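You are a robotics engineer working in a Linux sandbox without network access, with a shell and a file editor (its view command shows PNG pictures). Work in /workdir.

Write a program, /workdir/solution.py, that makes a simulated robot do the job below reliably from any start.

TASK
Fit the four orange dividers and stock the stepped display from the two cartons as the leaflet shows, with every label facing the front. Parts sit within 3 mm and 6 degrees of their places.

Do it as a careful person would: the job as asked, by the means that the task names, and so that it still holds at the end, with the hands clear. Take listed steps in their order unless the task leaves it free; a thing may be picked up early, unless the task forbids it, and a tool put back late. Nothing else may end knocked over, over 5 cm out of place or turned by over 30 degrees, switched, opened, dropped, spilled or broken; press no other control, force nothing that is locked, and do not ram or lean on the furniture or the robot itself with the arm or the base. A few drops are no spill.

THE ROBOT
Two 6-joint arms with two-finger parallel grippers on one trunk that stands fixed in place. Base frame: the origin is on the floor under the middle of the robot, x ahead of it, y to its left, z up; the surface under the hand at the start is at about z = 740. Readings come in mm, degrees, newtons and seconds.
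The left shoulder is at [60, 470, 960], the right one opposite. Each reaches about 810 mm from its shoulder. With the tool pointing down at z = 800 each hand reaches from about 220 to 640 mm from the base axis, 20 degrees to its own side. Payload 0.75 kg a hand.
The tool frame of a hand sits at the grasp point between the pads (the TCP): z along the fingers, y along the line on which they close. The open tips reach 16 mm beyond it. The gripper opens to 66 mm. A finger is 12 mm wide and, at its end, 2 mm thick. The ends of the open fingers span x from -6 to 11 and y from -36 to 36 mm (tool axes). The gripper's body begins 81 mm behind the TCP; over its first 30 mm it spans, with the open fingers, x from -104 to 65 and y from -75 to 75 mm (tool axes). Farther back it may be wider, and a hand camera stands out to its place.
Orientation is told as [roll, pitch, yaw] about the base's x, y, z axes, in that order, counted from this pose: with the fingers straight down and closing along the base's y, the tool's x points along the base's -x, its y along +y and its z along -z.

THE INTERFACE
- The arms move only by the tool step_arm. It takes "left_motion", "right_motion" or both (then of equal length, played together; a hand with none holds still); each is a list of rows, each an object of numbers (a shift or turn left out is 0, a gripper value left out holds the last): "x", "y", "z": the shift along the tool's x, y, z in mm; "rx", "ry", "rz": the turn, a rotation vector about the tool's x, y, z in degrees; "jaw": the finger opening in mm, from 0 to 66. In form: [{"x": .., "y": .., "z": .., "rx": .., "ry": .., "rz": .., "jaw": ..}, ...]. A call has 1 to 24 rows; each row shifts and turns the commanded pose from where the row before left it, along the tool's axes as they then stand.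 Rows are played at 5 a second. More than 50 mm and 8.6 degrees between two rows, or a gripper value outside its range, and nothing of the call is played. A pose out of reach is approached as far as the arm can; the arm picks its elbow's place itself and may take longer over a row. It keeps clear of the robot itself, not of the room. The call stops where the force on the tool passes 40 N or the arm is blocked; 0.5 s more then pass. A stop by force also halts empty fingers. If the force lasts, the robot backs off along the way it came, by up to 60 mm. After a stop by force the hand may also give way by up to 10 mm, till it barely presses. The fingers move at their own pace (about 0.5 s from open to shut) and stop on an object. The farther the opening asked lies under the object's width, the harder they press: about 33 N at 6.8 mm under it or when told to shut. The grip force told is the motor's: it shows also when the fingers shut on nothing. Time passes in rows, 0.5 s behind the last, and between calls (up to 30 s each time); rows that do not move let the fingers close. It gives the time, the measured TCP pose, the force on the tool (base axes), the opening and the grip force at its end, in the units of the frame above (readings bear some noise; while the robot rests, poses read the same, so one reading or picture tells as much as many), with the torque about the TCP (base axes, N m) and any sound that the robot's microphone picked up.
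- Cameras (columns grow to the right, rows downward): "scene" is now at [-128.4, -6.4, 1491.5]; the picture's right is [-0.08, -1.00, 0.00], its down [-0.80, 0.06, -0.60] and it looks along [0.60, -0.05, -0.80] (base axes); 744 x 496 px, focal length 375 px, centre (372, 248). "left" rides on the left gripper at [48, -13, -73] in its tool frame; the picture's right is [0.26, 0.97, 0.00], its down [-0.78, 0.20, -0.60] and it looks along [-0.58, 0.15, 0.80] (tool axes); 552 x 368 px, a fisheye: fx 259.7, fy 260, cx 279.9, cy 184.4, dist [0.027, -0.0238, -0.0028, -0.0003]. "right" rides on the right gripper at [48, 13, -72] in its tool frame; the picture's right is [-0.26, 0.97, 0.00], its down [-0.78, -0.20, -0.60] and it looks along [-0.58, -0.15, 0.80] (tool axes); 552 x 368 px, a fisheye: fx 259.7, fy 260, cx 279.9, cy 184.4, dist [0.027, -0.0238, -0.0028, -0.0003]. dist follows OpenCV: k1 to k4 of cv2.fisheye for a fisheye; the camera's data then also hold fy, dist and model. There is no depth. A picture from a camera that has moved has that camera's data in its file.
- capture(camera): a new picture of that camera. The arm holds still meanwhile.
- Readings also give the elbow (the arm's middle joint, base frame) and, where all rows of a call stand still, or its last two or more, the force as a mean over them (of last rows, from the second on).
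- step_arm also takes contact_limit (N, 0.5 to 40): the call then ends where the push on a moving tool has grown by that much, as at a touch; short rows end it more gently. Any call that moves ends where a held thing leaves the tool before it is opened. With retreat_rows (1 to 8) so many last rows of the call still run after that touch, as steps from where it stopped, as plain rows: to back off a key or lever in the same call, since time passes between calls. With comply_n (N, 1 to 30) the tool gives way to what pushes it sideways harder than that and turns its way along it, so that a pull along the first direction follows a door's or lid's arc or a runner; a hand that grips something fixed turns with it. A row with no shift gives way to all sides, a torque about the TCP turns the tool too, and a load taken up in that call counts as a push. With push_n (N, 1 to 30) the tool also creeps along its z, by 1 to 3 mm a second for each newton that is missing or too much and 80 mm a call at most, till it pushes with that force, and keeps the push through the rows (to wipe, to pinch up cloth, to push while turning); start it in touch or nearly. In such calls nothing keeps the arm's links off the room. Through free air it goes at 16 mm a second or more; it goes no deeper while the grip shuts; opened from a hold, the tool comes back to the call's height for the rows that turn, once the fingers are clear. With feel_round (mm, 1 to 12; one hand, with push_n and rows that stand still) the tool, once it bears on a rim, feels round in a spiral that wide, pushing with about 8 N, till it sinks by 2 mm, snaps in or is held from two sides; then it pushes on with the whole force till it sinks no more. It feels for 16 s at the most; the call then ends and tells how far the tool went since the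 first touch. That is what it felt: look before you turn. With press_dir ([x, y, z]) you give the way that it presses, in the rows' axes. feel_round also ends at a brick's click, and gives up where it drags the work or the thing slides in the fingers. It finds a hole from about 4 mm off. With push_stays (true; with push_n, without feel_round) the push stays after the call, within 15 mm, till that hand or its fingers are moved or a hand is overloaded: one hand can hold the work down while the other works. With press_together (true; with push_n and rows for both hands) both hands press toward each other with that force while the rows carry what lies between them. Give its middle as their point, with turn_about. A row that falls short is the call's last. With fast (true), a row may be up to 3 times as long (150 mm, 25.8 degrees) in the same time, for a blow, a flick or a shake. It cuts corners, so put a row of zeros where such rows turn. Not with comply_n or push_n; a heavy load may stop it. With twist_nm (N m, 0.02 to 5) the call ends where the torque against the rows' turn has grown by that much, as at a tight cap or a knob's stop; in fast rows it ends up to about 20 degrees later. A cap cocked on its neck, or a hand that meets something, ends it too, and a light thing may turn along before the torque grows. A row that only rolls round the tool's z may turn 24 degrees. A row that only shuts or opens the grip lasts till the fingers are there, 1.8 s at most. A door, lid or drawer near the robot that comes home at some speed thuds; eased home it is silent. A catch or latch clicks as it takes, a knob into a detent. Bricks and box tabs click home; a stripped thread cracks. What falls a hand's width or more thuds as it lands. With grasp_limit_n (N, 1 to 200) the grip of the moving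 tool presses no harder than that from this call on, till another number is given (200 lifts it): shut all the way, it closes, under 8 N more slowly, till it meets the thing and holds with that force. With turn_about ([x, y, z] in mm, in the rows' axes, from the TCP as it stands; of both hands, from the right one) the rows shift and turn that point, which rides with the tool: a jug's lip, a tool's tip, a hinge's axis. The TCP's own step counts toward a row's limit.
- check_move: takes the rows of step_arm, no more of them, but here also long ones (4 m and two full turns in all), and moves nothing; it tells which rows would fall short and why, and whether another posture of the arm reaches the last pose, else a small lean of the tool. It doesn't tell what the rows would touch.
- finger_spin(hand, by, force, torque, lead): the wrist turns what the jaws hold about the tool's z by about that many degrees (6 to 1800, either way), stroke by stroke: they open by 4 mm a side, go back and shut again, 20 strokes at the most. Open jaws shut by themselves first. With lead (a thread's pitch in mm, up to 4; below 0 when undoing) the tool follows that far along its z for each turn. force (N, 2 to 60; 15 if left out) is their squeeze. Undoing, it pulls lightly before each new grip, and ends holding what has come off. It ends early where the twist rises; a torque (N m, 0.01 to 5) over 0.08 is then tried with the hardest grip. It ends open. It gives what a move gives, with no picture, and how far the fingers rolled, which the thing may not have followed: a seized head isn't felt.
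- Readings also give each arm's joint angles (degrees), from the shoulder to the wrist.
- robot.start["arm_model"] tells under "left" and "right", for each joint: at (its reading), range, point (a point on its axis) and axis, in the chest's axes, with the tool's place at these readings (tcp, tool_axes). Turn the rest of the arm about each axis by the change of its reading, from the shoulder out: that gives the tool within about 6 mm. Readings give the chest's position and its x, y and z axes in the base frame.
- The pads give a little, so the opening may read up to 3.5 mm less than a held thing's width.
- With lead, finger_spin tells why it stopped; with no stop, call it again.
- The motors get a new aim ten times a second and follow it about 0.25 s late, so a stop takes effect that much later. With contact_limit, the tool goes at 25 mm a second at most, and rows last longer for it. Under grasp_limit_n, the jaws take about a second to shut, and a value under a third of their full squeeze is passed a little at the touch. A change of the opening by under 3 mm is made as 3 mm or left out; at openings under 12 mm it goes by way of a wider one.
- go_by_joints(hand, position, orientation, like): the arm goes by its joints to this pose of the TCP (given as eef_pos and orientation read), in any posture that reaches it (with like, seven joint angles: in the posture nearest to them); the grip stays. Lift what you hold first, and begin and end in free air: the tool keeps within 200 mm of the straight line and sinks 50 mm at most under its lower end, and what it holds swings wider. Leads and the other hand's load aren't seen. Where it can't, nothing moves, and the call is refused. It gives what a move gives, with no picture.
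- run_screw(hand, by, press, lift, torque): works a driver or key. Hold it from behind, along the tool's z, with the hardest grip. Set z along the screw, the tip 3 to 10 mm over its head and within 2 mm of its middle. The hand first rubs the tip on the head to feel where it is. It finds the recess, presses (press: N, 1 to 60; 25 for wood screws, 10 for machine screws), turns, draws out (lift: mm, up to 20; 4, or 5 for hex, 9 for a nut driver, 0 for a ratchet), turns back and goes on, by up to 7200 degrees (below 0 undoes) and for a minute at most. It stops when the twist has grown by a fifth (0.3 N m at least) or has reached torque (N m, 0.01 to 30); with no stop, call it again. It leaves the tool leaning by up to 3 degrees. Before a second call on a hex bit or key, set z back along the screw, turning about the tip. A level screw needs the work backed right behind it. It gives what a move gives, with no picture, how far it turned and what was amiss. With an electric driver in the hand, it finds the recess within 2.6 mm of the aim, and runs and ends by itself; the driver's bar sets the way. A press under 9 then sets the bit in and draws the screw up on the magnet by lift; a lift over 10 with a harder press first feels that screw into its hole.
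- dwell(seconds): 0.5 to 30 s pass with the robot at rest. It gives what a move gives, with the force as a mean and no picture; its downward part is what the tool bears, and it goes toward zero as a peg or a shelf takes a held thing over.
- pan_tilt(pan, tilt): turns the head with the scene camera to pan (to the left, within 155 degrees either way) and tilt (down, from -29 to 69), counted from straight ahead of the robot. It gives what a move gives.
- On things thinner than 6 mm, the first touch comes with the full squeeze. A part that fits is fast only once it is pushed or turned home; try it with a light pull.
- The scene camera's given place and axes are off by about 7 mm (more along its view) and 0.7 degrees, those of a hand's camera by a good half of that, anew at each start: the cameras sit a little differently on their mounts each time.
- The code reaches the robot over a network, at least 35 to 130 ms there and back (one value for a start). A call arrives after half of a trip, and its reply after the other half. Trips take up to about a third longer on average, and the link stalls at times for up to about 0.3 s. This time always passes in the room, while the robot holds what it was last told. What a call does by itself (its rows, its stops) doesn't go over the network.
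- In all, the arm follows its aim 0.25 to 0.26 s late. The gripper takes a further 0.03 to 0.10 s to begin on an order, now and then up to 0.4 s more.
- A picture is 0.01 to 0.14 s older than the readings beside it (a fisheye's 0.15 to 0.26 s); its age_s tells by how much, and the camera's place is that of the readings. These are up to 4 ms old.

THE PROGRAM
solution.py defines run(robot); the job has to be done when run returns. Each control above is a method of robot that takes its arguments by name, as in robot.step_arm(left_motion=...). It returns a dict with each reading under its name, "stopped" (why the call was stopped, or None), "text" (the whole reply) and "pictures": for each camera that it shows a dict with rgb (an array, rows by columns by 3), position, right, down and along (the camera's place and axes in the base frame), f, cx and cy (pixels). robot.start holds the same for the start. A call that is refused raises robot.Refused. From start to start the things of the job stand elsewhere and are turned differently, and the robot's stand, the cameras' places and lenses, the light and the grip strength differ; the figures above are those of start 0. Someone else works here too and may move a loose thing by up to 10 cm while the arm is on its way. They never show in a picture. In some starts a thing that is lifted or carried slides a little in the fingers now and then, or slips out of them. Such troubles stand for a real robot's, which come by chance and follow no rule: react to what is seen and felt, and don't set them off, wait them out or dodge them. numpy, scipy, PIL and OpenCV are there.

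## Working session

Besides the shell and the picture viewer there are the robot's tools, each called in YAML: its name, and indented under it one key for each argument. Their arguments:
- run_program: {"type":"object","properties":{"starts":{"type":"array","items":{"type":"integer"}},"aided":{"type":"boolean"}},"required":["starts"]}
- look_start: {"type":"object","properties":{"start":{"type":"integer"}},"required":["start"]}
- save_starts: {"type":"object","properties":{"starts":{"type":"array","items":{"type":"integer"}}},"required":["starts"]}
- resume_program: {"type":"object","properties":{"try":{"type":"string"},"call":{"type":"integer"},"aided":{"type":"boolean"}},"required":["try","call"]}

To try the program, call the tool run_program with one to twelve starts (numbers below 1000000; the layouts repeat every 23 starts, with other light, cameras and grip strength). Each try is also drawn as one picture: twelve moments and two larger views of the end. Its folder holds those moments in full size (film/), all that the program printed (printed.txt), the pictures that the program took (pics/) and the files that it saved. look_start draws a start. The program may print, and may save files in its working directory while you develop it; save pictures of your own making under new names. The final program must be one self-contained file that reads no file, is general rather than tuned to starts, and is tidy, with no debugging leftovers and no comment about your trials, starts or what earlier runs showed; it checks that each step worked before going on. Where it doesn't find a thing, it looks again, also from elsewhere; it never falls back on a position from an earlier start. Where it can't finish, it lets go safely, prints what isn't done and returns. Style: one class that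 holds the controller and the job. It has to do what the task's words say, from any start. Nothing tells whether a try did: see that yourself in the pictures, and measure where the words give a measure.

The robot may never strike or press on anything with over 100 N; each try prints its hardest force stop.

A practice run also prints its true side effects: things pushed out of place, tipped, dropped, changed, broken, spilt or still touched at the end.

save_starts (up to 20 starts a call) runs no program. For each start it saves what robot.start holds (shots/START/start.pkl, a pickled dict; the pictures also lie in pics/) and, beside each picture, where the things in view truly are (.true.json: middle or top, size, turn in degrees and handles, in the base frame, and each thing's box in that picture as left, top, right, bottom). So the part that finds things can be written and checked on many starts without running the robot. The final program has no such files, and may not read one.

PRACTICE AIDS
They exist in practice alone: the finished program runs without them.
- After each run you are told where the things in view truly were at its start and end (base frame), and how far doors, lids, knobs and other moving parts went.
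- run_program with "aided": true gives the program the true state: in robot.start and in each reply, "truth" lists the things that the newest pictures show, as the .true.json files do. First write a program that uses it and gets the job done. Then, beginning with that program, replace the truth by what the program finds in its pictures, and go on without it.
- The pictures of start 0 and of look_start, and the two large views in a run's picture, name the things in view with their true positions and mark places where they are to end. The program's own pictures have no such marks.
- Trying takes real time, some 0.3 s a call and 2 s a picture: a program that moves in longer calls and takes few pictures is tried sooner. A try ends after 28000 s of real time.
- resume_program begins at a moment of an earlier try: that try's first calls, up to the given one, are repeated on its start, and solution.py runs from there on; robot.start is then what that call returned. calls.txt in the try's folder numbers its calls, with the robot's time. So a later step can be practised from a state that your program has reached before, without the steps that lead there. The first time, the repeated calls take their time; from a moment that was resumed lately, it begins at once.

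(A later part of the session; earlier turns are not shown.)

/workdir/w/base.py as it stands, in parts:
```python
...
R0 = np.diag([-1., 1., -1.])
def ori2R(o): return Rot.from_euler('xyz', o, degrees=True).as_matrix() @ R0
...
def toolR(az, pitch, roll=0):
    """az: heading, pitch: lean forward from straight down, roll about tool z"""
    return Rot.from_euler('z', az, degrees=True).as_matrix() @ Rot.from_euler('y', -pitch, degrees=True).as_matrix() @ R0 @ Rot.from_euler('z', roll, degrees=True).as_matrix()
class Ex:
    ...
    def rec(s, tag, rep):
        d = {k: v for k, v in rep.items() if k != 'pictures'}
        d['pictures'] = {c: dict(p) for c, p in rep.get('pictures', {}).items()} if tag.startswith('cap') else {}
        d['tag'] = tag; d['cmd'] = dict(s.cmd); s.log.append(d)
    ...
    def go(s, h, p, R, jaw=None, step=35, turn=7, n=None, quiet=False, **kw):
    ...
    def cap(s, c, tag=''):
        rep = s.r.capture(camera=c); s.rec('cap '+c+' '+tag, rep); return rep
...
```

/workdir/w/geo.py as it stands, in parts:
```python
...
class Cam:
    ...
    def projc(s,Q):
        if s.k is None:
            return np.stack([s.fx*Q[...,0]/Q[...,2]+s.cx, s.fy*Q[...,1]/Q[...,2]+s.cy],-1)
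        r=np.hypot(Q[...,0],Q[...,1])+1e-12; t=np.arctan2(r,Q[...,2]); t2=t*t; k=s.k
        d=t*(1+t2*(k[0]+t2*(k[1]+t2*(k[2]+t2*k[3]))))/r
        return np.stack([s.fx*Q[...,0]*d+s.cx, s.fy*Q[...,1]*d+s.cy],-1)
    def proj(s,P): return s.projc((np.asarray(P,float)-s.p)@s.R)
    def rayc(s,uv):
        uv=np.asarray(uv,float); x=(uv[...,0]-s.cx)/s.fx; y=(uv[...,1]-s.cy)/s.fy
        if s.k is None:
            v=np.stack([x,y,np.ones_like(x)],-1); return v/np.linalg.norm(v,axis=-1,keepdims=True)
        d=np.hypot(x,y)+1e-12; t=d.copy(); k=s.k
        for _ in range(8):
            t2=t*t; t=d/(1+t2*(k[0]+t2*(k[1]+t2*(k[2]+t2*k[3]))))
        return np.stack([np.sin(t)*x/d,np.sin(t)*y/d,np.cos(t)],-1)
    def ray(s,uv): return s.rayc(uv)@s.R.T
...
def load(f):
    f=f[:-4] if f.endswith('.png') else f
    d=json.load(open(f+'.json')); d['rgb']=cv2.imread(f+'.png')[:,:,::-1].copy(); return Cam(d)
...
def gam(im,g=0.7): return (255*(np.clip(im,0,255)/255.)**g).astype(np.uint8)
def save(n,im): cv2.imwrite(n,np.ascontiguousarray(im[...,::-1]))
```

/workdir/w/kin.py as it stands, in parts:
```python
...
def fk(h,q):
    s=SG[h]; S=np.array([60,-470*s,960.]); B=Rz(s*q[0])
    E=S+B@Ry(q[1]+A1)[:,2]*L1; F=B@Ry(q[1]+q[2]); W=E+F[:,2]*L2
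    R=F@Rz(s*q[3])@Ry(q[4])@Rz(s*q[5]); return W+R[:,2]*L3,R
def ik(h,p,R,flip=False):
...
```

View /workdir/w/b.png

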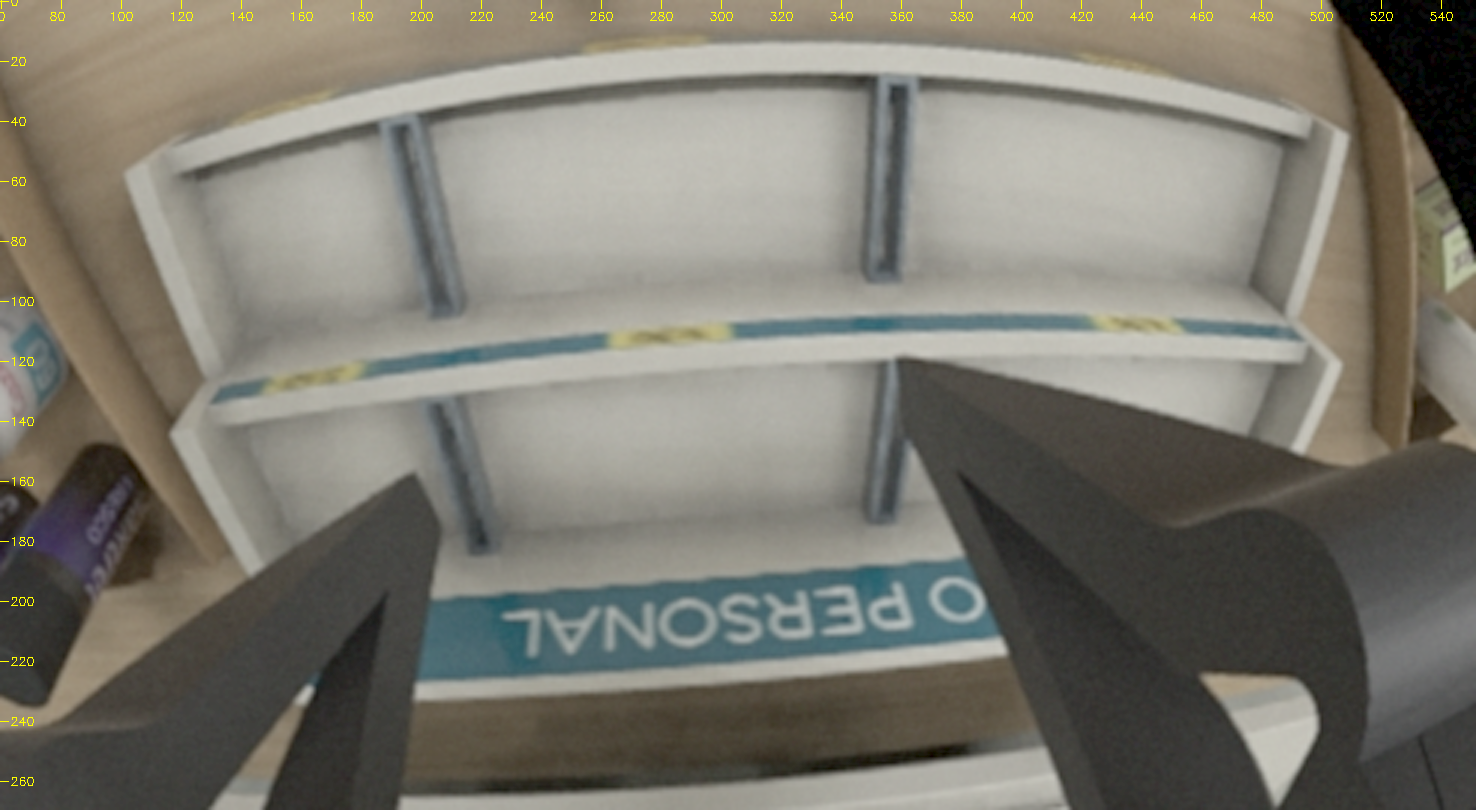

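```bash
cd /workdir/w; cat > dba.py <<'E'
from geo import *
import glob, sys
from scipy.ndimage import map_coordinates
COL=dict(white=(1,1,1),teal=(.22,.47,.52),yellow=(.98,.92,.5),slot=(.42,.46,.5),dark=(.2,.2,.2),wood=(.75,.62,.47))
MI={k:i for i,k in enumerate(COL)}; CA=np.array(list(COL.values()))
P0=dict(W=212,Wo=220,x1=8,x2=82,x3=90,x4=164,x5=172,h1=24,s1=0.5,f1=10,h2=54,s2=38,f2=40,h3=125,s3=85,sw1=40,sw2=75,
        ya=29,yb=-126,so=5,si=2.6,sh1=22,sh2=52,sa1=8.1,sb1=81.9,sa2=90.1,sb2=163.9,se=2.4,t1=120,t2=-48,t3=-169,tw=22,u1=120,u2=-48,u3=-169,uw=22)
def boxes(p):
    g=type('o',(),p); B=[]
    def b(x0,x1,y0,y1,z0,z1,m): B.append((x0,y0,z0,x1,y1,z1,MI[m]))
    b(0,g.x1,-g.W,g.W,0,g.h1,'white'); b(g.x1,g.x2,-g.W,g.W,0,g.f1,'white'); b(g.x2,g.x3,-g.W,g.W,0,g.h2,'white'); b(g.x3,g.x4,-g.W,g.W,0,g.f2,'white'); b(g.x4,g.x5,-g.W,g.W,0,g.h3,'white')
    for y0,y1 in((g.W,g.Wo),(-g.Wo,-g.W)):
        b(0,g.x2,y0,y1,0,g.sw1,'white'); b(g.x2,g.x5,y0,y1,0,g.sw2,'white')
    b(-.05,0,-g.W,g.W,g.s1,g.h1,'teal'); b(g.x2-.05,g.x2,-g.W,g.W,g.s2,g.h2,'teal'); b(g.x4-.05,g.x4,-g.W,g.W,g.s3,g.h3,'teal')
    for t in(g.t1,g.t2,g.t3): b(-.1,0,t-g.tw,t+g.tw,g.s1+2,g.h1-2,'yellow')
    for t in(g.u1,g.u2,g.u3): b(g.x2-.1,g.x2,t-g.uw,t+g.uw,g.s2+1.5,g.h2-1.5,'yellow')
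    for y in(g.ya,g.yb):
        for a,c,f,h in((g.sa1,g.sb1,g.f1,g.sh1),(g.sa2,g.sb2,g.f2,g.sh2)):
            b(a,c,y-g.so,y+g.so,f,h,'slot'); b(a+g.se,c-g.se,y-g.si,y+g.si,h-.01,h+.02,'dark')
    b(-400,400,-800,800,-10,0,'wood')
    B=np.array(B); return B[:,:3],B[:,3:6],B[:,6].astype(int)
def cast(o,D,lo,hi):
    inv=1/np.where(abs(D)<1e-9,1e-9,D)
    a=(lo[None]-o)*inv[:,None]; b=(hi[None]-o)*inv[:,None]
    t0=np.minimum(a,b).max(2); t1=np.maximum(a,b).min(2)
    t=np.where((t1>=t0)&(t0>0),t0,np.inf); i=t.argmin(1); return i,t[np.arange(len(D)),i]
def samples(lo,hi,step=4):
    I=[];U=[];T=[]
    for i in range(len(lo)-1):
        for ax in range(3):
            L=hi[i,ax]-lo[i,ax]
            if L<4: continue
            n=max(1,int(L/step)); o=[a for a in range(3) if a!=ax]
            for u in(0,1):
                for v in(0,1):
                    if (u and hi[i,o[0]]-lo[i,o[0]]<.2) or (not v and hi[i,o[1]]-lo[i,o[1]]<.2): continue
                    for k in range(n):
                        w=[0,0,0]; w[ax]=(k+.5)/n; w[o[0]]=u; w[o[1]]=v; I.append(i);U.append(w);T.append(np.eye(3)[ax])
    return np.array(I),np.array(U,float),np.array(T)
def measure(c,lo,hi,mat,S,rng,mask):
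    I,U,T=S; P=lo[I]+U*(hi[I]-lo[I]); uv=c.proj(P); t=c.proj(P+T*.5)-uv; tl=np.linalg.norm(t,axis=1); t/=tl[:,None]+1e-9; n=np.stack([-t[:,1],t[:,0]],1)
    H,W=c.rgb.shape[:2]; dist=np.linalg.norm(P-c.p,axis=1)
    ok=(uv[:,0]>3)&(uv[:,0]<W-4)&(uv[:,1]>3)&(uv[:,1]<H-4)&(((P-c.p)@c.R)[:,2]>.3*dist)
    k=np.nonzero(ok)[0]
    if mask is not None: k=k[mask[uv[k,1].astype(int),uv[k,0].astype(int)]>0]
    _,tt=cast(c.p,(P[k]-c.p)/dist[k,None],lo,hi); k=k[tt>dist[k]-1.0]
    ms=[]
    for o in(-2.2,-.3,.3,2.2):
        i,tt=cast(c.p,c.ray(uv[k]+o*n[k]),lo,hi); ms.append((mat[i],i))
    good=(ms[0][0]==ms[1][0])&(ms[2][0]==ms[3][0])&(ms[1][0]!=ms[2][0])&((ms[1][1]==I[k])|(ms[2][1]==I[k]))
    k=k[good]; e=CA[ms[2][0][good]]-CA[ms[1][0][good]]; en=np.linalg.norm(e,axis=1); e/=en[:,None]
    s=np.arange(-rng-1,rng+1.01,.5)
    pts=uv[k,None,None]+s[None,:,None,None]*n[k,None,None]+np.array([-1,0,1.])[None,None,:,None]*t[k,None,None]
    m=pts.reshape(len(k),-1,2).astype(np.float32)
    if len(k)==0: return k,uv[k],n[k]
    pr=cv2.remap(c.f32,m[...,0],m[...,1],cv2.INTER_CUBIC).reshape(len(k),len(s),3,3).mean(2)
    pr=np.einsum('nsc,nc->ns',pr,e); g=pr[:,2:]-pr[:,:-2]; g=(g[:,:-2]+2*g[:,1:-1]+g[:,2:])/4; s=s[2:-2]
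    j=(g*np.exp(-.5*(s/rng)**2)).argmax(1); r=np.arange(len(k)); inn=(j>0)&(j<len(s)-1); j=j.clip(1,len(s)-2)
    a,b,d=g[r,j-1],g[r,j],g[r,j+1]; off=s[j]+.5*np.clip(.5*(a-d)/(a-2*b+d-1e-9),-1,1)
    good=inn&(b>.06*en*c.white)
    return k[good],(uv[k]+off[:,None]*n[k])[good],n[k][good]
def prep(c):
    c.f32=c.rgb.astype(np.float32); c.white=np.percentile(c.rgb[...,1],95)
def coarse(c,lo,hi,mat,mask):
    im=c.f32+6; r,g,b=im.transpose(2,0,1); teal=np.clip((np.log(np.minimum(g,b*1.1)/r)-.1)/.3,0,1)
    teal=cv2.GaussianBlur(teal,(0,0),2.5)
    u,v=np.meshgrid(np.arange(-40,600,4.),np.arange(-40,400,4.)); uv=np.stack([u.ravel(),v.ravel()],1); uv=uv[np.hypot(uv[:,0]-280,uv[:,1]-184)<310]
    D=c.rayc(uv); i,t=cast(c.p,D@c.R.T,lo,hi); D=D[(mat[i]==1)&np.isfinite(t)]
    best=(-1,)
    for a in np.arange(-7,7.1,1):
      for b in np.arange(-7,7.1,1):
        Rs=Rot.from_rotvec([[a,b,z] for z in np.arange(-7,7.1,1)],degrees=True).as_matrix()
        q=c.projc(D[None]@Rs).astype(np.float32); sc=cv2.remap(teal,q[...,0],q[...,1],cv2.INTER_LINEAR).sum(1)
        if sc.max()>best[0]: best=(sc.max(),Rs[sc.argmax()])
    c.R=c.R@best[1]
def draw(c,lo,hi,mat,S,mask,sc=2):
    k,q,n=measure(c,lo,hi,mat,S,2.5,mask); I,U,T=S; P=lo[I]+U*(hi[I]-lo[I])
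    im=cv2.resize(gam(c.rgb*(200/c.white),.8),None,fx=sc,fy=sc,interpolation=cv2.INTER_CUBIC)
    dist=np.linalg.norm(P-c.p,axis=1); _,tt=cast(c.p,(P-c.p)/dist[:,None],lo,hi)
    for u in c.proj(P[tt>dist-1]): cv2.circle(im,tuple(((u+.5)*sc-.5).round().astype(int).clip(-9,9999).tolist()),0,(255,0,0),-1)
    for u in c.proj(P[k]): cv2.circle(im,tuple(((u+.5)*sc-.5).round().astype(int).tolist()),1,(0,255,0),-1)
    return im[::-1,::-1]
def ba(cams,p,S,rng,free,prior=True,intr=False):
    lo,hi,mat=boxes(p); I,U,T=S; keys=free; nk=len(keys); ni=6*intr; N=nk+ni+6*len(cams); A=np.zeros((N,N)); bb=np.zeros(N); tot=[]
    P=lo[I]+U*(hi[I]-lo[I]); dP=[]
    for key in keys:
        l,h,_=boxes({**p,key:p[key]+.01}); dP.append((l[I]+U*(h[I]-l[I])-P)/.01)
    for ci,c in enumerate(cams):
        k,q,n=measure(c,lo,hi,mat,S,rng,c.mask); Q=(P[k]-c.p)@c.R; uv=c.projc(Q); r=((q-uv)*n).sum(1)
        G=np.stack([((c.projc(Q+.01*e)-uv)*n).sum(1)/.01 for e in np.eye(3)],1)
        Gw=G@c.R.T; J=np.zeros((len(k),N))
        for j in range(nk): J[:,j]=(Gw*dP[j][k]).sum(1)
        if intr:
            x=uv-[c.cx,c.cy]; th=np.arctan2(np.hypot(Q[:,0],Q[:,1]),Q[:,2]); xn=(x*n).sum(1)
            J[:,nk:nk+6]=np.stack([x[:,0]*n[:,0]/c.fx,x[:,1]*n[:,1]/c.fy,n[:,0],n[:,1],xn*th**2,xn*th**4],1)
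        o=nk+ni+6*ci; J[:,o:o+3]=-Gw; J[:,o+3:o+6]=np.cross(G,Q)
        s=max(.3,rng/5); w=1/(1+(r/s)**2)**2/s**2/4; A+=J.T@(J*w[:,None]); bb+=J.T@(w*r); tot.append(r); c.res=r
        A[o:o+3,o:o+3]+=np.eye(3)/8**2; bb[o:o+3]+=(c.p0-c.p)/8**2; A[o+3:o+6,o+3:o+6]+=np.eye(3)*10
    A[:nk+ni,:nk+ni]+=np.eye(nk+ni)/3**2
    x=np.linalg.solve(A,bb)
    for j,key in enumerate(keys): p[key]+=x[j]
    for ci,c in enumerate(cams):
        o=nk+ni+6*ci; c.p=c.p+x[o:o+3]; c.R=c.R@Rot.from_rotvec(x[o+3:o+6]).as_matrix()
        if intr: c.fx+=x[nk];c.fy+=x[nk+1];c.cx+=x[nk+2];c.cy+=x[nk+3];c.k=c.k+[x[nk+4],x[nk+5],0,0]
    r=np.concatenate(tot); return len(r),np.median(abs(r))
if __name__=='__main__':
    d='../runs/005_start20/pics/'
    fs=sorted(glob.glob(d+'*_right.png'))[1:18]+sorted(glob.glob(d+'*_left.png'))[1:9]
    cams=[load(f) for f in fs]; p=dict(P0); lo,hi,mat=boxes(p); S=samples(lo,hi)
    for f,c in zip(fs,cams):
        c.name=f.split('/')[-1][:-4]; c.p=c.p-[523,-83,740]; c.p0=c.p.copy(); c.R0=c.R.copy(); c.mask=np.load('mask_%s.npy'%c.name[4:]); prep(c); coarse(c,lo,hi,mat,c.mask)
        print(c.name,Rot.from_matrix(c.R@c.R0.T).as_rotvec(degrees=True))
    pickle.dump((cams,p),open('ba0.pkl','wb'))
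    ims=[draw(cams[i],lo,hi,mat,S,cams[i].mask,1.5) for i in(1,5,7,12,18,20)]
    save('a.png',np.vstack([np.hstack(ims[i:i+2]) for i in(0,2,4)]))
E
time python3 dba.py
```

```text
011_right [ 1.78 -0.18  2.61]
015_right [ 2.34 -0.6   1.78]
020_right [ 2.75 -0.71  4.58]
024_right [ 0.78 -1.    2.09]
029_right [ 2.05 -0.51  2.55]
034_right [ 2.07 -0.25  2.15]
038_right [ 1.39 -0.79  1.56]
043_right [ 1.67 -1.25  1.28]
048_right [1.92 0.03 2.31]
052_right [ 1.51 -0.11  2.59]
057_right [ 3.5  -0.19  2.78]
062_right [ 1.78 -0.46  2.57]
067_right [ 1.76 -0.98  1.39]
071_right [ 0.31 -1.11  4.2 ]
076_right [ 1.77 -1.36  2.  ]
081_right [ 1.98 -1.36  1.8 ]
085_right [ 0.77 -0.42  3.04]
138_left [-2.18  0.2   4.6 ]
142_left [-1.95 -0.15  6.01]
147_left [-2.34  0.24  4.95]
151_left [-2.08 -0.06  5.54]
155_left [-1.5  -0.03  5.55]
160_left [-0.66 -0.03  6.45]
164_left [-1.28 -1.01  5.94]
169_left [-1.72  0.27  5.65]
real	0m4.084s
user	0m3.915s
sys	0m0.356s
```

View /workdir/w/a.png

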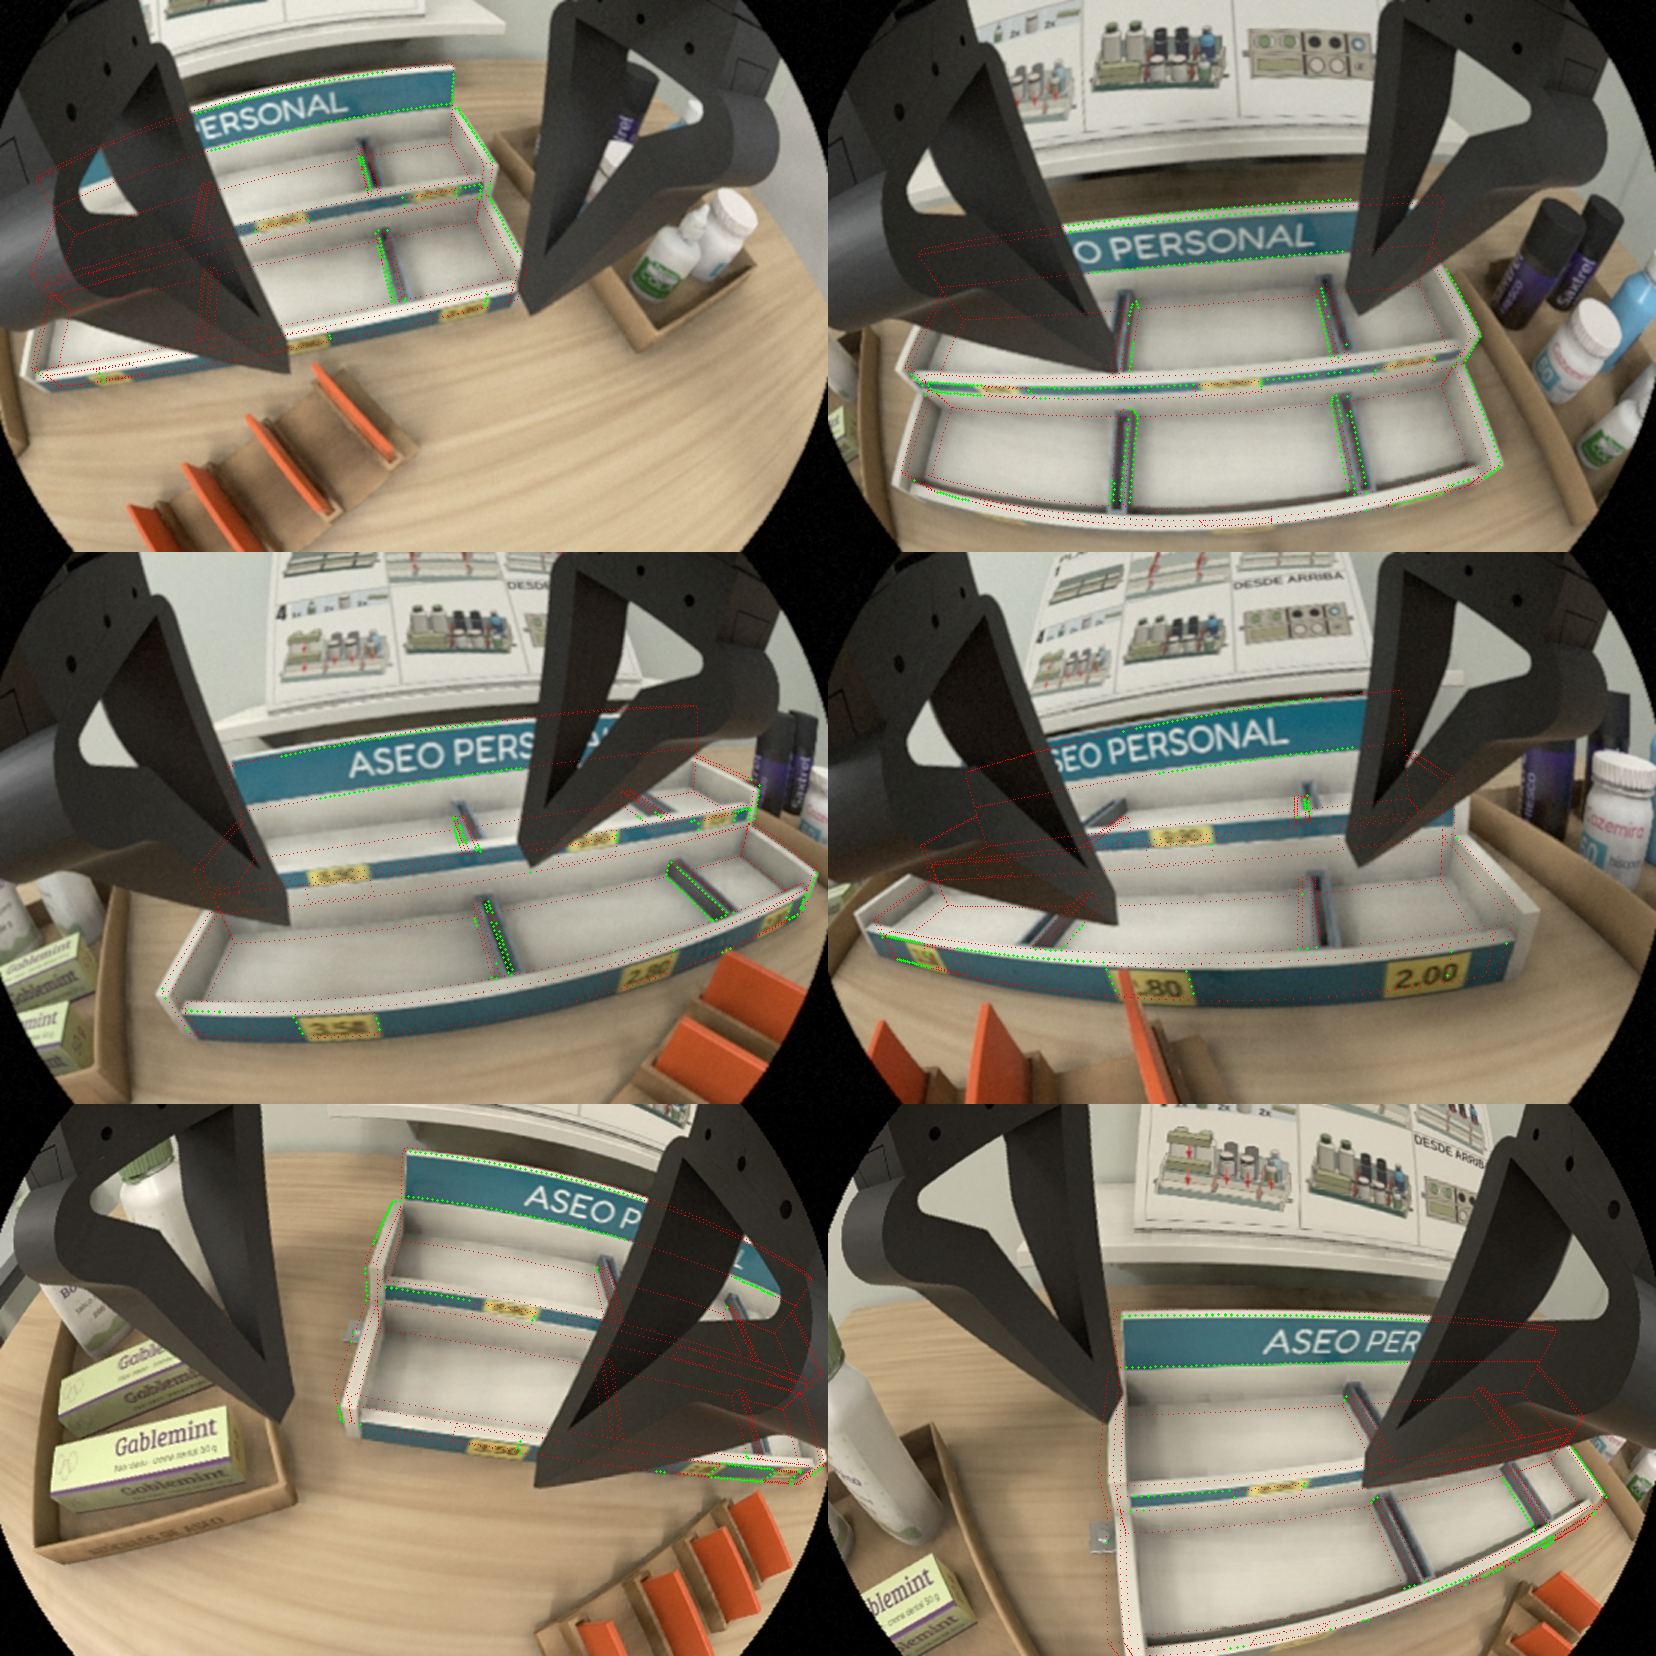

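```bash
cd /workdir/w; cat > dba2.py <<'E'
from dba import *
cams,p=pickle.load(open('ba0.pkl','rb')); lo,hi,mat=boxes(p); S=samples(lo,hi)
for rng in (10,10,8,8): print(ba(cams,p,S,rng,[]))
free=[k for k in p if k not in('W','s1')]
for rng in (8,8,6,6,5,4,4,3,3,2.5,2.5,2): print(ba(cams,p,S,rng,free),end=' ')
print({k:round(float(v),2) for k,v in p.items()})
for c in cams: print(c.name,len(c.res),np.median(abs(c.res)).round(2),c.p-c.p0,Rot.from_matrix(c.R@c.R0.T).as_rotvec(degrees=True))
pickle.dump((cams,p),open('ba1.pkl','wb'))
lo,hi,mat=boxes(p)
ims=[draw(cams[i],lo,hi,mat,S,cams[i].mask,1.5) for i in(5,8,12,20)]
save('a.png',np.vstack([np.hstack(ims[i:i+2]) for i in(0,2)]))
E
time python3 dba2.py
```

```text
(16427, np.float64(2.838415466130152))
(16514, np.float64(2.024099316737633))
(15765, np.float64(1.374318313769687))
(15697, np.float64(1.1390361244782956))
(15564, np.float64(0.967297688260298)) (15797, np.float64(0.7099682163110821)) (15109, np.float64(0.5259338393845945)) (15338, np.float64(0.4691464089622959)) (15049, np.float64(0.39109954510927303)) (14600, np.float64(0.3221546157441494)) (14949, np.float64(0.28159229854432555)) (14105, np.float64(0.22223875971169443)) (14397, np.float64(0.20519689247890643)) (13730, np.float64(0.176821795366774)) (13846, np.float64(0.16987392089178865)) (13239, np.float64(0.149918566950046)) {'W': 212.0, 'Wo': 222.13, 'x1': 10.22, 'x2': 85.93, 'x3': 96.22, 'x4': 171.28, 'x5': 182.18, 'h1': 24.45, 's1': 0.5, 'f1': 11.28, 'h2': 55.99, 's2': 43.98, 'f2': 45.34, 'h3': 119.65, 's3': 80.48, 'sw1': 39.49, 'sw2': 73.81, 'ya': 32.09, 'yb': -125.59, 'so': 5.41, 'si': 2.99, 'sh1': 24.66, 'sh2': 45.66, 'sa1': 9.73, 'sb1': 85.04, 'sa2': 90.37, 'sb2': 168.18, 'se': 1.28, 't1': 123.1, 't2': -46.73, 't3': -170.0, 'tw': 19.56, 'u1': 122.3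, 'u2': -46.55, 'u3': -170.34, 'uw': 19.89}
011_right 484 0.29 [ 8.33 -4.09  2.12] [1.94 0.53 3.47]
015_right 526 0.09 [10.91 18.91  2.95] [-0.44  0.67  0.23]
020_right 423 0.37 [4.34 9.69 5.08] [1.1  0.54 3.65]
024_right 581 0.25 [6.5  9.57 0.28] [-0.18 -0.25  0.93]
029_right 479 0.2 [ 4.64 11.81  2.04] [0.28 0.12 0.84]
034_right 676 0.18 [ 4.27 16.42  2.69] [-0.09  0.37  0.34]
038_right 694 0.12 [ 8.52 15.51  1.25] [-0.33  0.26  0.02]
043_right 644 0.11 [ 8.43 16.57 -0.32] [-0.53 -0.28 -0.34]
048_right 411 0.31 [7.05 9.34 9.22] [0.5  2.27 1.58]
052_right 571 0.15 [ 3.68 16.12  1.02] [-0.05  0.08  0.19]
057_right 564 0.15 [ 7.2  16.06  0.37] [0.25 0.68 0.44]
062_right 550 0.13 [ 2.94 12.73 -0.06] [-0.08 -0.25  0.23]
067_right 619 0.17 [ 8.78 17.42 -2.1 ] [-0.61 -0.72 -0.51]
071_right 372 0.11 [ 9.69 17.92  2.2 ] [-0.41  0.2   0.36]
076_right 363 0.11 [ 9.52 18.69  2.53] [-0.4   0.26 -0.03]
081_right 427 0.14 [10.34 17.66  2.  ] [-0.55  0.18  0.37]
085_right 495 0.12 [13.97 18.07 11.03] [-0.73  2.25 -0.16]
138_left 510 0.17 [ 1.74 15.02 -6.36] [-2.18 -0.7   3.49]
142_left 444 0.27 [ 4.88  9.89 -3.19] [-1.84 -0.38  4.72]
147_left 415 0.22 [-2.48 -0.44  6.5 ] [-1.49  1.18  6.67]
151_left 496 0.23 [ 6.96 14.65 -2.13] [-3.02  0.22  3.72]
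155_left 640 0.1 [12.38 16.15 -0.53] [-3.29  1.1   3.37]
160_left 587 0.16 [ 6.07 14.39 -1.38] [-3.07  0.39  3.4 ]
164_left 551 0.11 [13.16 15.92 -1.47] [-3.54  0.62  3.56]
169_left 717 0.12 [11.37 15.89 -1.82] [-2.69  1.13  3.61]
real	0m14.720s
user	0m27.715s
sys	0m0.944s
```

View /workdir/w/a.png

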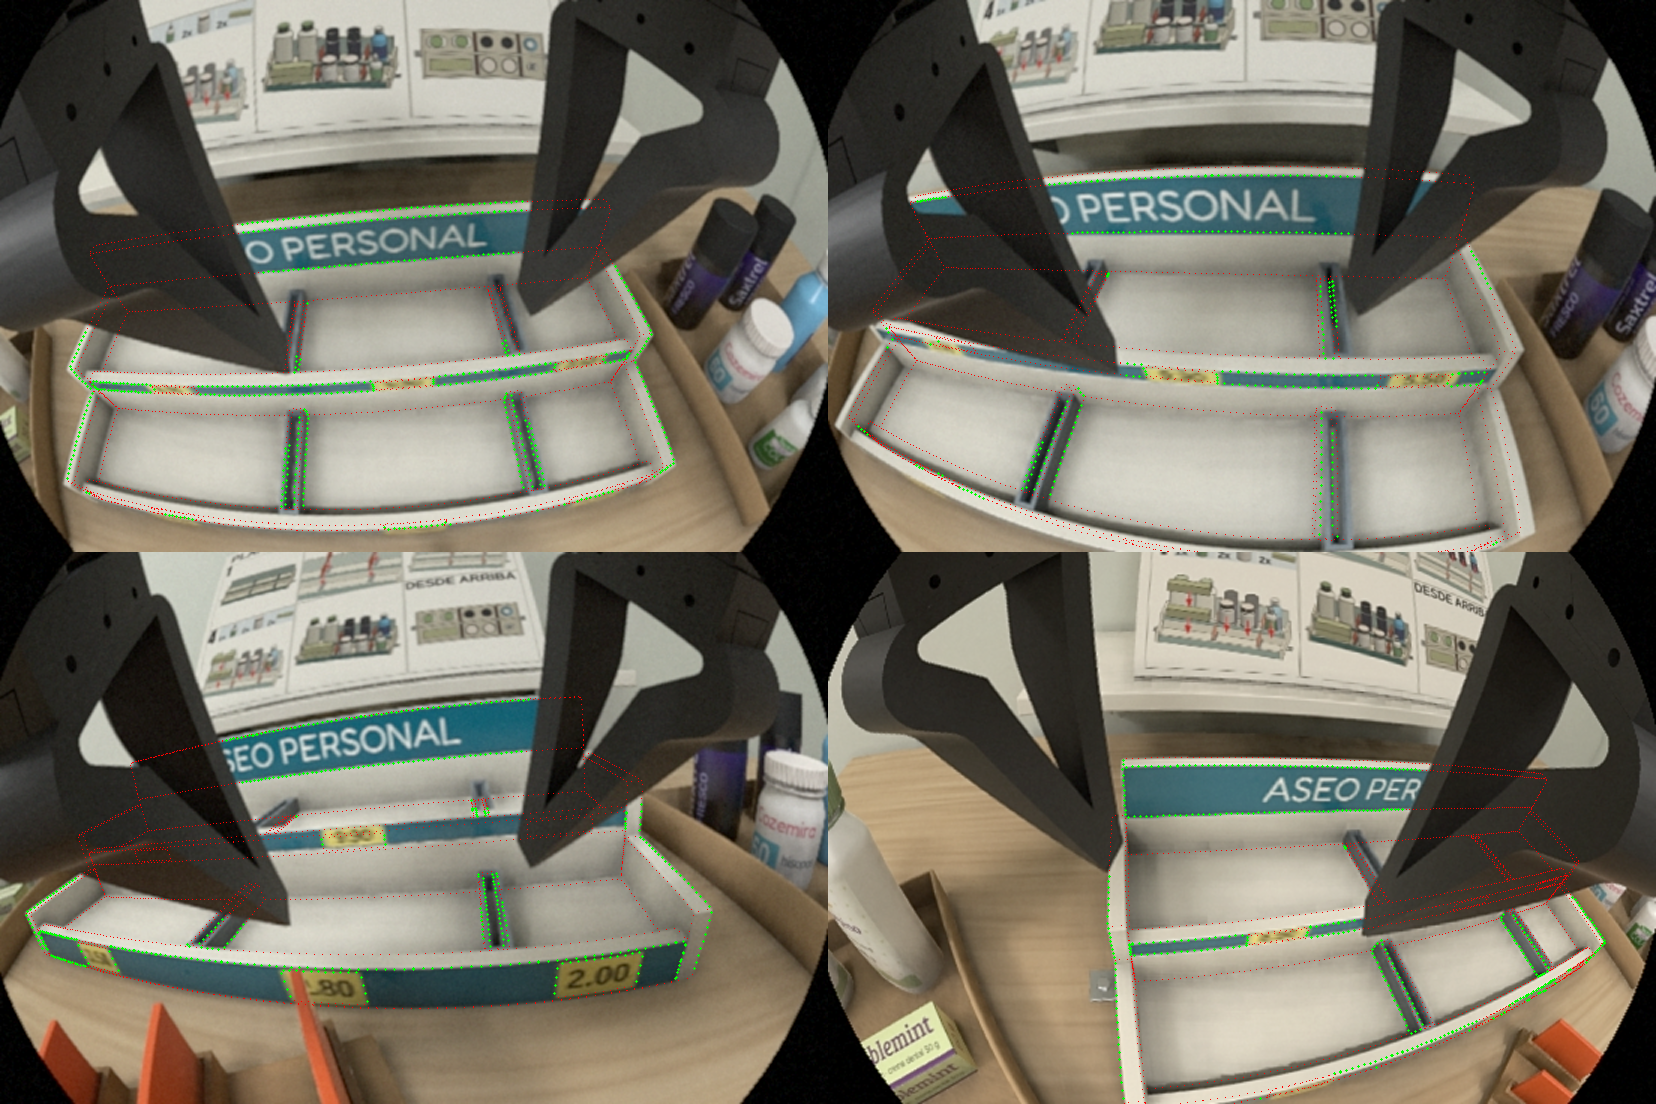

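```bash
cd /workdir/w; export OMP_NUM_THREADS=1 OPENBLAS_NUM_THREADS=1; sed -i 's/g.s1+2,g.h1-2/g.s1+g.ti,g.h1-g.ti/; s/g.s2+1.5,g.h2-1.5/g.s2+g.ui,g.h2-g.ui/' dba.py; cat > dba3.py <<'E'
from dba import *
cams,p=pickle.load(open('ba1.pkl','rb'))
p.update(f1=12,f2=46,sh1=24.5,sh2=58.5,sa1=10.3,sb1=85.8,sa2=96.3,sb2=171.6,x4=171.7,se=2.5,ti=1.5,ui=.8)
lo,hi,mat=boxes(p); S=samples(lo,hi)
for c in cams:
    r='right' in c.name
    c.p0=c.p0+[8,16,0]; c.p=c.p0.copy(); c.R=Rot.from_rotvec([-.3,.2,.2] if r else [-3.1,.7,3.5],degrees=True).as_matrix()@c.R0
for rng in (10,10,8,8,6,6,4,4): print(ba(cams,p,S,rng,[]),end=' ')
free=[k for k in p if k not in('W',)]
for rng in (4,4,3,3,2.5,2.5,2,2,2,2): print(ba(cams,p,S,rng,free),end=' ')
print({k:round(float(v),2) for k,v in p.items()})
for c in cams: print(c.name,len(c.res),np.median(abs(c.res)).round(2),c.p-c.p0,Rot.from_matrix(c.R@c.R0.T).as_rotvec(degrees=True))
pickle.dump((cams,p),open('ba2.pkl','wb'))
for rng in (2,2,2,2,2): print(ba(cams,p,S,rng,free,intr=True),end=' ')
c=cams[0]; print(c.fx,c.fy,c.cx,c.cy,c.k.tolist())
print({k:round(float(v),2) for k,v in p.items()})
E
time python3 dba3.py
```

```text
(17676, np.float64(1.4461847142888575)) (17829, np.float64(0.7230793735483912)) (17890, np.float64(0.4895564047903384)) (17937, np.float64(0.3748703207920576)) (17916, np.float64(0.32094012451126575)) (17912, np.float64(0.28209916744065283)) (17547, np.float64(0.260312004569972)) (17524, np.float64(0.24113597980329765)) (17510, np.float64(0.23422597456573294)) (17591, np.float64(0.17732414345028502)) (17931, np.float64(0.15083408601325365)) (17971, np.float64(0.12611511832211256)) (17785, np.float64(0.111502780753477)) (17859, np.float64(0.10675281207675978)) (17630, np.float64(0.10285973523798139)) (17658, np.float64(0.1020041255251194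)) (17658, np.float64(0.10137216031229511)) (17639, np.float64(0.10125353323055289)) {'W': 212.0, 'Wo': 222.4, 'x1': 9.96, 'x2': 87.4, 'x3': 98.15, 'x4': 174.8, 'x5': 185.56, 'h1': 23.86, 's1': -0.33, 'f1': 10.89, 'h2': 57.61, 's2': 45.39, 'f2': 44.75, 'h3': 117.23, 's3': 77.7, 'sw1': 38.58, 'sw2': 72.36, 'ya': 31.73, 'yb': -126.28, 'so': 6.33, 'si': 3.58, 'sh1': 23.86, 'sh2': 57.76, 'sa1': 9.74, 'sb1': 86.68, 'sa2': 97.17, 'sb2': 173.96, 'se': 3.19, 't1': 123.24, 't2': -46.74, 't3': -170.11, 'tw': 19.59, 'u1': 123.08, 'u2': -46.82, 'u3': -170.73, 'uw': 19.67, 'ti': 1.91, 'ui': 1.44}
011_right 709 0.13 [3.7  3.79 2.59] [-0.31  0.89  0.17]
015_right 660 0.09 [3.03 3.37 2.36] [-0.47  0.7   0.22]
020_right 816 0.08 [2.21 2.4  2.18] [-0.49  0.69  0.22]
024_right 826 0.08 [1.28 0.97 1.78] [-0.39  0.5   0.09]
029_right 607 0.11 [1.4  1.8  1.54] [-0.17  0.66  0.2 ]
034_right 991 0.12 [1.13 1.82 0.78] [-0.42  0.63  0.13]
038_right 947 0.09 [ 1.11 -0.44  0.83] [-0.33  0.44  0.02]
043_right 879 0.09 [1.53 1.01 0.15] [-0.57  0.17 -0.36]
048_right 692 0.14 [0.36 1.76 0.58] [-0.32  0.53  0.07]
052_right 661 0.11 [ 0.37  1.44 -0.09] [-0.38  0.54 -0.02]
057_right 713 0.11 [-0.08  0.86 -0.3 ] [-0.02  0.41  0.25]
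062_right 585 0.11 [ 0.49 -1.16 -0.54] [-0.12  0.46  0.2 ]
067_right 786 0.16 [ 1.95  1.74 -1.62] [-0.66 -0.18 -0.53]
071_right 612 0.09 [2.79 2.35 2.51] [-0.48  0.55  0.27]
076_right 552 0.08 [2.94 1.2  2.69] [-0.27  0.63  0.13]
081_right 642 0.09 [3.64 2.73 2.79] [-0.66  0.62  0.26]
085_right 370 0.13 [ 7.09  3.43 12.71] [-0.78  2.82 -0.4 ]
138_left 624 0.13 [ 4.88  0.91 -2.71] [-2.31  0.68  3.31]
142_left 542 0.09 [ 5.52  1.35 -1.58] [-2.35  0.7   3.5 ]
147_left 658 0.09 [ 4.33  0.26 -1.98] [-2.88  1.07  3.4 ]
151_left 644 0.09 [ 4.93  0.74 -1.88] [-3.15  0.99  3.18]
155_left 828 0.11 [ 5.44  0.39 -0.31] [-3.28  1.48  3.38]
160_left 625 0.08 [ 3.09  0.32 -2.06] [-3.3   1.08  3.08]
164_left 725 0.11 [ 6.22  0.27 -0.81] [-3.55  1.19  3.56]
169_left 945 0.09 [ 4.58  0.2  -1.27] [-2.69  1.53  3.6 ]
(17642, np.float64(0.10129574268075497)) (17616, np.float64(0.10120217666280582)) (17612, np.float64(0.10079224816285698)) (17595, np.float64(0.10077597450834948)) (17599, np.float64(0.10097951713665557)) 259.5651298287063 259.5008129415461 280.36630110354224 184.31173652693658 [0.027644105229672238, -0.02420207671180343, -0.0028, -0.0003]
{'W': 212.0, 'Wo': 222.39, 'x1': 9.97, 'x2': 87.52, 'x3': 98.36, 'x4': 174.99, 'x5': 185.77, 'h1': 23.92, 's1': -0.34, 'f1': 10.91, 'h2': 57.67, 's2': 45.42, 'f2': 44.85, 'h3': 117.39, 's3': 77.81, 'sw1': 38.64, 'sw2': 72.46, 'ya': 31.75, 'yb': -126.27, 'so': 6.34, 'si': 3.59, 'sh1': 23.88, 'sh2': 57.86, 'sa1': 9.77, 'sb1': 86.76, 'sa2': 97.27, 'sb2': 174.09, 'se': 3.19, 't1': 123.26, 't2': -46.68, 't3': -170.08, 'tw': 19.59, 'u1': 123.11, 'u2': -46.79, 'u3': -170.78, 'uw': 19.67, 'ti': 1.91, 'ui': 1.44}
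real	0m19.520s
user	0m18.357s
sys	0m1.192s
```

```bash
cd /workdir/w; cat >> kin.py <<'E'
def jac(h,q):
    p,R=fk(h,q); J=np.zeros((6,6))
    for j in range(6):
        d=np.zeros(6); d[j]=1e-4; p2,R2=fk(h,q+d); J[:3,j]=(p2-p)/1e-4; J[3:,j]=Rot.from_matrix(R2@R.T).as_rotvec(degrees=True)/1e-4
    return J   # mm/deg, deg/deg
def torque(h,q,F,T):
    J=jac(h,q); return J[:3].T@np.array(F)*180/np.pi/1000+J[3:].T@np.array(T)
E
python3 -c "
from kin import *; from base import *
np.set_printoptions(suppress=True, precision=2, linewidth=180)
L=pickle.load(open('../runs/005_start20/log.pkl','rb'))
X=[];Y=[]
for i,d in enumerate(L):
  if d['tag']=='dwell':
    h=L[i-1]['tag'][3:]
    q0=ik(h,L[i-1][h+'_eef_pos'],ori2R(L[i-1][h+'_orientation']))
    q=ik(h,d[h+'_eef_pos'],ori2R(d[h+'_orientation'])); qc=ik(h,*d['cmd'][h]); t=torque(h,q,d[h+'_wrist_force'],d[h+'_wrist_torque'])
    if len(X)<22: print(h[0],'cmd-q',qc-q,'tau',t,'creep',q-q0)
    X.append(qc-q);Y.append(t)
X=np.array(X);Y=np.array(Y)
for j in range(6):
    a=np.polyfit(X[:,j],Y[:,j],1); print(j,a,np.std(np.polyval(a,X[:,j])-Y[:,j]))
"

```

```text
r cmd-q [ 0.03  0.36  0.22 -0.03  0.04 -0.37] tau [-0.16 -0.98 -0.84 -0.02  0.02 -0.01] creep [ 0.02  0.05  0.05 -0.   -0.1   0.02]
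r cmd-q [ 0.03  0.11 -0.14 -0.08 -0.41  0.25] tau [ 0.15  0.33  1.71  0.04  1.22 -0.02] creep [-0.02  0.04 -0.04  0.02 -0.14 -0.03]
r cmd-q [ 0.13  0.12 -0.13 -0.03 -0.35  0.23] tau [-0.63  0.61  2.   -0.28  1.52 -0.03] creep [ 0.    0.08 -0.12  0.    0.04  0.  ]
r cmd-q [ 0.04 -1.3   0.89  0.11 -0.95 -0.33] tau [ 0.07  0.12 -1.37  0.01 -1.16  0.01] creep [ 0.03  0.01 -0.04 -0.1   0.07  0.07]
r cmd-q [ 0.21 -0.88 -0.43 -0.2   0.19 -0.37] tau [0.12 1.15 0.98 0.02 0.22 0.03] creep [ 0.05 -0.11  0.01  0.01  0.    0.05]
r cmd-q [-0.16 -0.05 -0.02 -0.03 -0.36  0.24] tau [-0.54  1.03  2.27 -0.08  1.77  0.01] creep [ 0.    0.06 -0.11 -0.18 -0.09  0.02]
r cmd-q [-0.08 -0.16  0.31  0.02 -0.16 -0.07] tau [ 0.62 -0.85 -0.88  0.18 -0.41  0.02] creep [-0.07  0.02  0.21  0.08 -0.15 -0.17]
r cmd-q [-0.09 -0.39 -0.08  0.29  0.08 -0.07] tau [ 0.23 -0.44 -1.16 -0.14 -0.7   0.  ] creep [-0.04 -0.08  0.37 -0.22 -0.29 -0.06]
r cmd-q [ 0.15 -0.36 -0.41  0.09 -0.17 -0.32] tau [ 0.16  0.34  0.76  0.01  0.53 -0.04] creep [ 0.04  0.04 -0.13  0.02  0.09 -0.07]
r cmd-q [ 0.02  0.03 -0.08 -0.06 -0.77 -0.14] tau [-0.37  0.44  2.03  0.01  1.56  0.01] creep [-0.01  0.13 -0.34 -0.01  0.1  -0.02]
r cmd-q [ 0.29  0.16 -0.61 -0.18  0.11 -0.35] tau [ 0.17  0.85  2.08 -0.07  1.65 -0.02] creep [ 0.02  0.17 -0.45  0.04  0.42 -0.06]
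r cmd-q [-0.23  0.12 -0.37 -0.1  -0.47  0.05] tau [-0.06  0.48  2.04 -0.06  1.72 -0.01] creep [ 0.04  0.07 -0.17 -0.17 -0.13  0.22]
r cmd-q [-0.05 -1.13  0.26  0.65 -0.19 -0.73] tau [-0.13  0.94 -0.97 -0.07 -0.45  0.  ] creep [-0.04 -0.13  0.39 -0.83 -0.58  0.48]
r cmd-q [ 0.09  0.4  -0.81  0.54  0.48  0.17] tau [ 0.05  0.43  1.69 -0.04  1.   -0.02] creep [ 0.02  0.07 -0.19  0.08  0.19 -0.01]
r cmd-q [-0.13 -1.07  0.04  0.3   0.21 -0.28] tau [-0.07 -0.37 -2.09  0.05 -1.22  0.01] creep [-0.02 -0.06  0.07 -0.   -0.   -0.02]
r cmd-q [ 0.13  0.37 -0.77  0.27  0.28  0.33] tau [-0.22  0.69  1.71 -0.08  0.98  0.02] creep [-0.    0.03 -0.11  0.03 -0.01 -0.02]
r cmd-q [ 0.03 -1.09  0.08  0.37 -0.04 -0.34] tau [ 0.38 -0.02 -1.96 -0.14 -1.17 -0.  ] creep [-0.01 -0.12  0.21 -0.16 -0.18 -0.05]
r cmd-q [ 0.13  0.3  -0.67 -0.34  0.04  0.25] tau [-0.13  0.8   1.82  0.06  1.41  0.02] creep [-0.02 -0.01  0.01  0.09 -0.45 -0.07]
r cmd-q [ 0.14  0.71 -1.72 -0.15  0.54 -0.05] tau [-0.35 -0.22  0.35 -0.07  0.68 -0.02] creep [ 0.03  0.26 -1.16 -0.02  0.29 -0.  ]
r cmd-q [ 0.15 -0.86  1.46 -0.36 -1.17  0.22] tau [-0.38 -0.49 -0.04 -0.1   0.33  0.01] creep [ 0.06 -0.3   0.61 -0.1  -0.3   0.14]
r cmd-q [ 0.16 -1.79  0.25 -0.07 -0.56 -0.44] tau [0.19 1.85 1.22 0.02 0.44 0.04] creep [ 0.04 -0.15 -0.03  0.1   0.19 -0.05]
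r cmd-q [-0.14  0.34 -1.    0.55  0.17 -0.5 ] tau [-1.69 -0.36  0.7  -0.16  0.93 -0.02] creep [-0.07  0.1  -0.15 -0.78 -0.22  0.43]
0 [0.21 0.05] 0.6806958694707026
1 [-0.33  0.3 ] 0.8300140157514324
2 [-0.84  0.36] 1.2368150963887168
3 [-0.03 -0.02] 0.10988181910367056
4 [0.43 0.57] 1.0100865745374537
5 [ 0.01 -0.  ] 0.02289955198623116
```

```bash
cd /workdir; cat > w/e3.py <<'E'
np.set_printoptions(suppress=True, precision=2, linewidth=180)
def run(robot):
    e = Ex(robot); h='right'
    e.go('left', [330, 620, 1050], toolR(0, 0))
    def q_of(rep): return ik(h, rep[h+'_eef_pos'], ori2R(rep[h+'_orientation']))
    e.go(h, [500,-200,1000], toolR(20, 20))
    p0=np.array([620,-80,920.]); Rt=toolR(35,50); q0=ik(h,p0,Rt); print(q0)
    e.go(h, p0, Rt)
    for i in range(10):
        rep=robot.dwell(seconds=0.5 if i<6 else 3); e.rec('creep',rep); print('creep',rep['time'],q_of(rep)-q0, np.array(rep[h+'_eef_pos'])-p0)
    for j in range(6):
        d=np.zeros(6); out=[]
        for st in [.3]*7+[-.3]*14+[.3]*7:
            d[j]+=st; rep=e.go(h,*fk(h,q0+d),quiet=True); e.log[-1]['tag']='sweep %d'%j; out.append((q_of(rep)-q0)[j])
            if abs(abs(d[j])-2.1)<.01 or abs(d[j])<.01: e.cap(h,'sweep')
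        print(j,np.array(out))
    rng=np.random.default_rng(0)
    for t in range(6):
        p=p0+rng.uniform(-25,25,3); e.go(h,p,Rt,quiet=True); qc=ik(h,p,Rt); qt=qc.copy()
        for i in range(7):
            q=q_of(e.last); print('servo',t,i,np.array(e.last[h+'_eef_pos'])-p,q-qt,qc-qt)
            qc=qc+(qt-q)*(1 if t<3 else .7); e.go(h,*fk(h,qc),quiet=True); e.log[-1]['tag']='servo'
        e.cap(h,'servo')
    e.go(h, [450,-200,950], toolR(0, 0))
    for jaw in (66,56,46,36,26,16,8,0,20,40,66):
        rep=robot.step_arm(right_motion=[dict(jaw=jaw)]); e.rec('jaw',rep); print(jaw,rep['right_grip_width'],rep['right_finger_force'],rep['time']); e.cap(h,'jaw')
    e.go(h, [330, -650, 1050], toolR(0, 0))
    e.go('left', [450,200,950], toolR(-30, 0))
    for jaw in (66,56,46,36,26,16,8,0,20,40,66):
        rep=robot.step_arm(left_motion=[dict(jaw=jaw)]); e.rec('jaw',rep); print(jaw,rep['left_grip_width'],rep['left_finger_force'],rep['time']); e.cap('left','jaw')
    e.save()
E
cat w/base.py w/kin.py w/e3.py > solution.py
```

```text
(no output)
```

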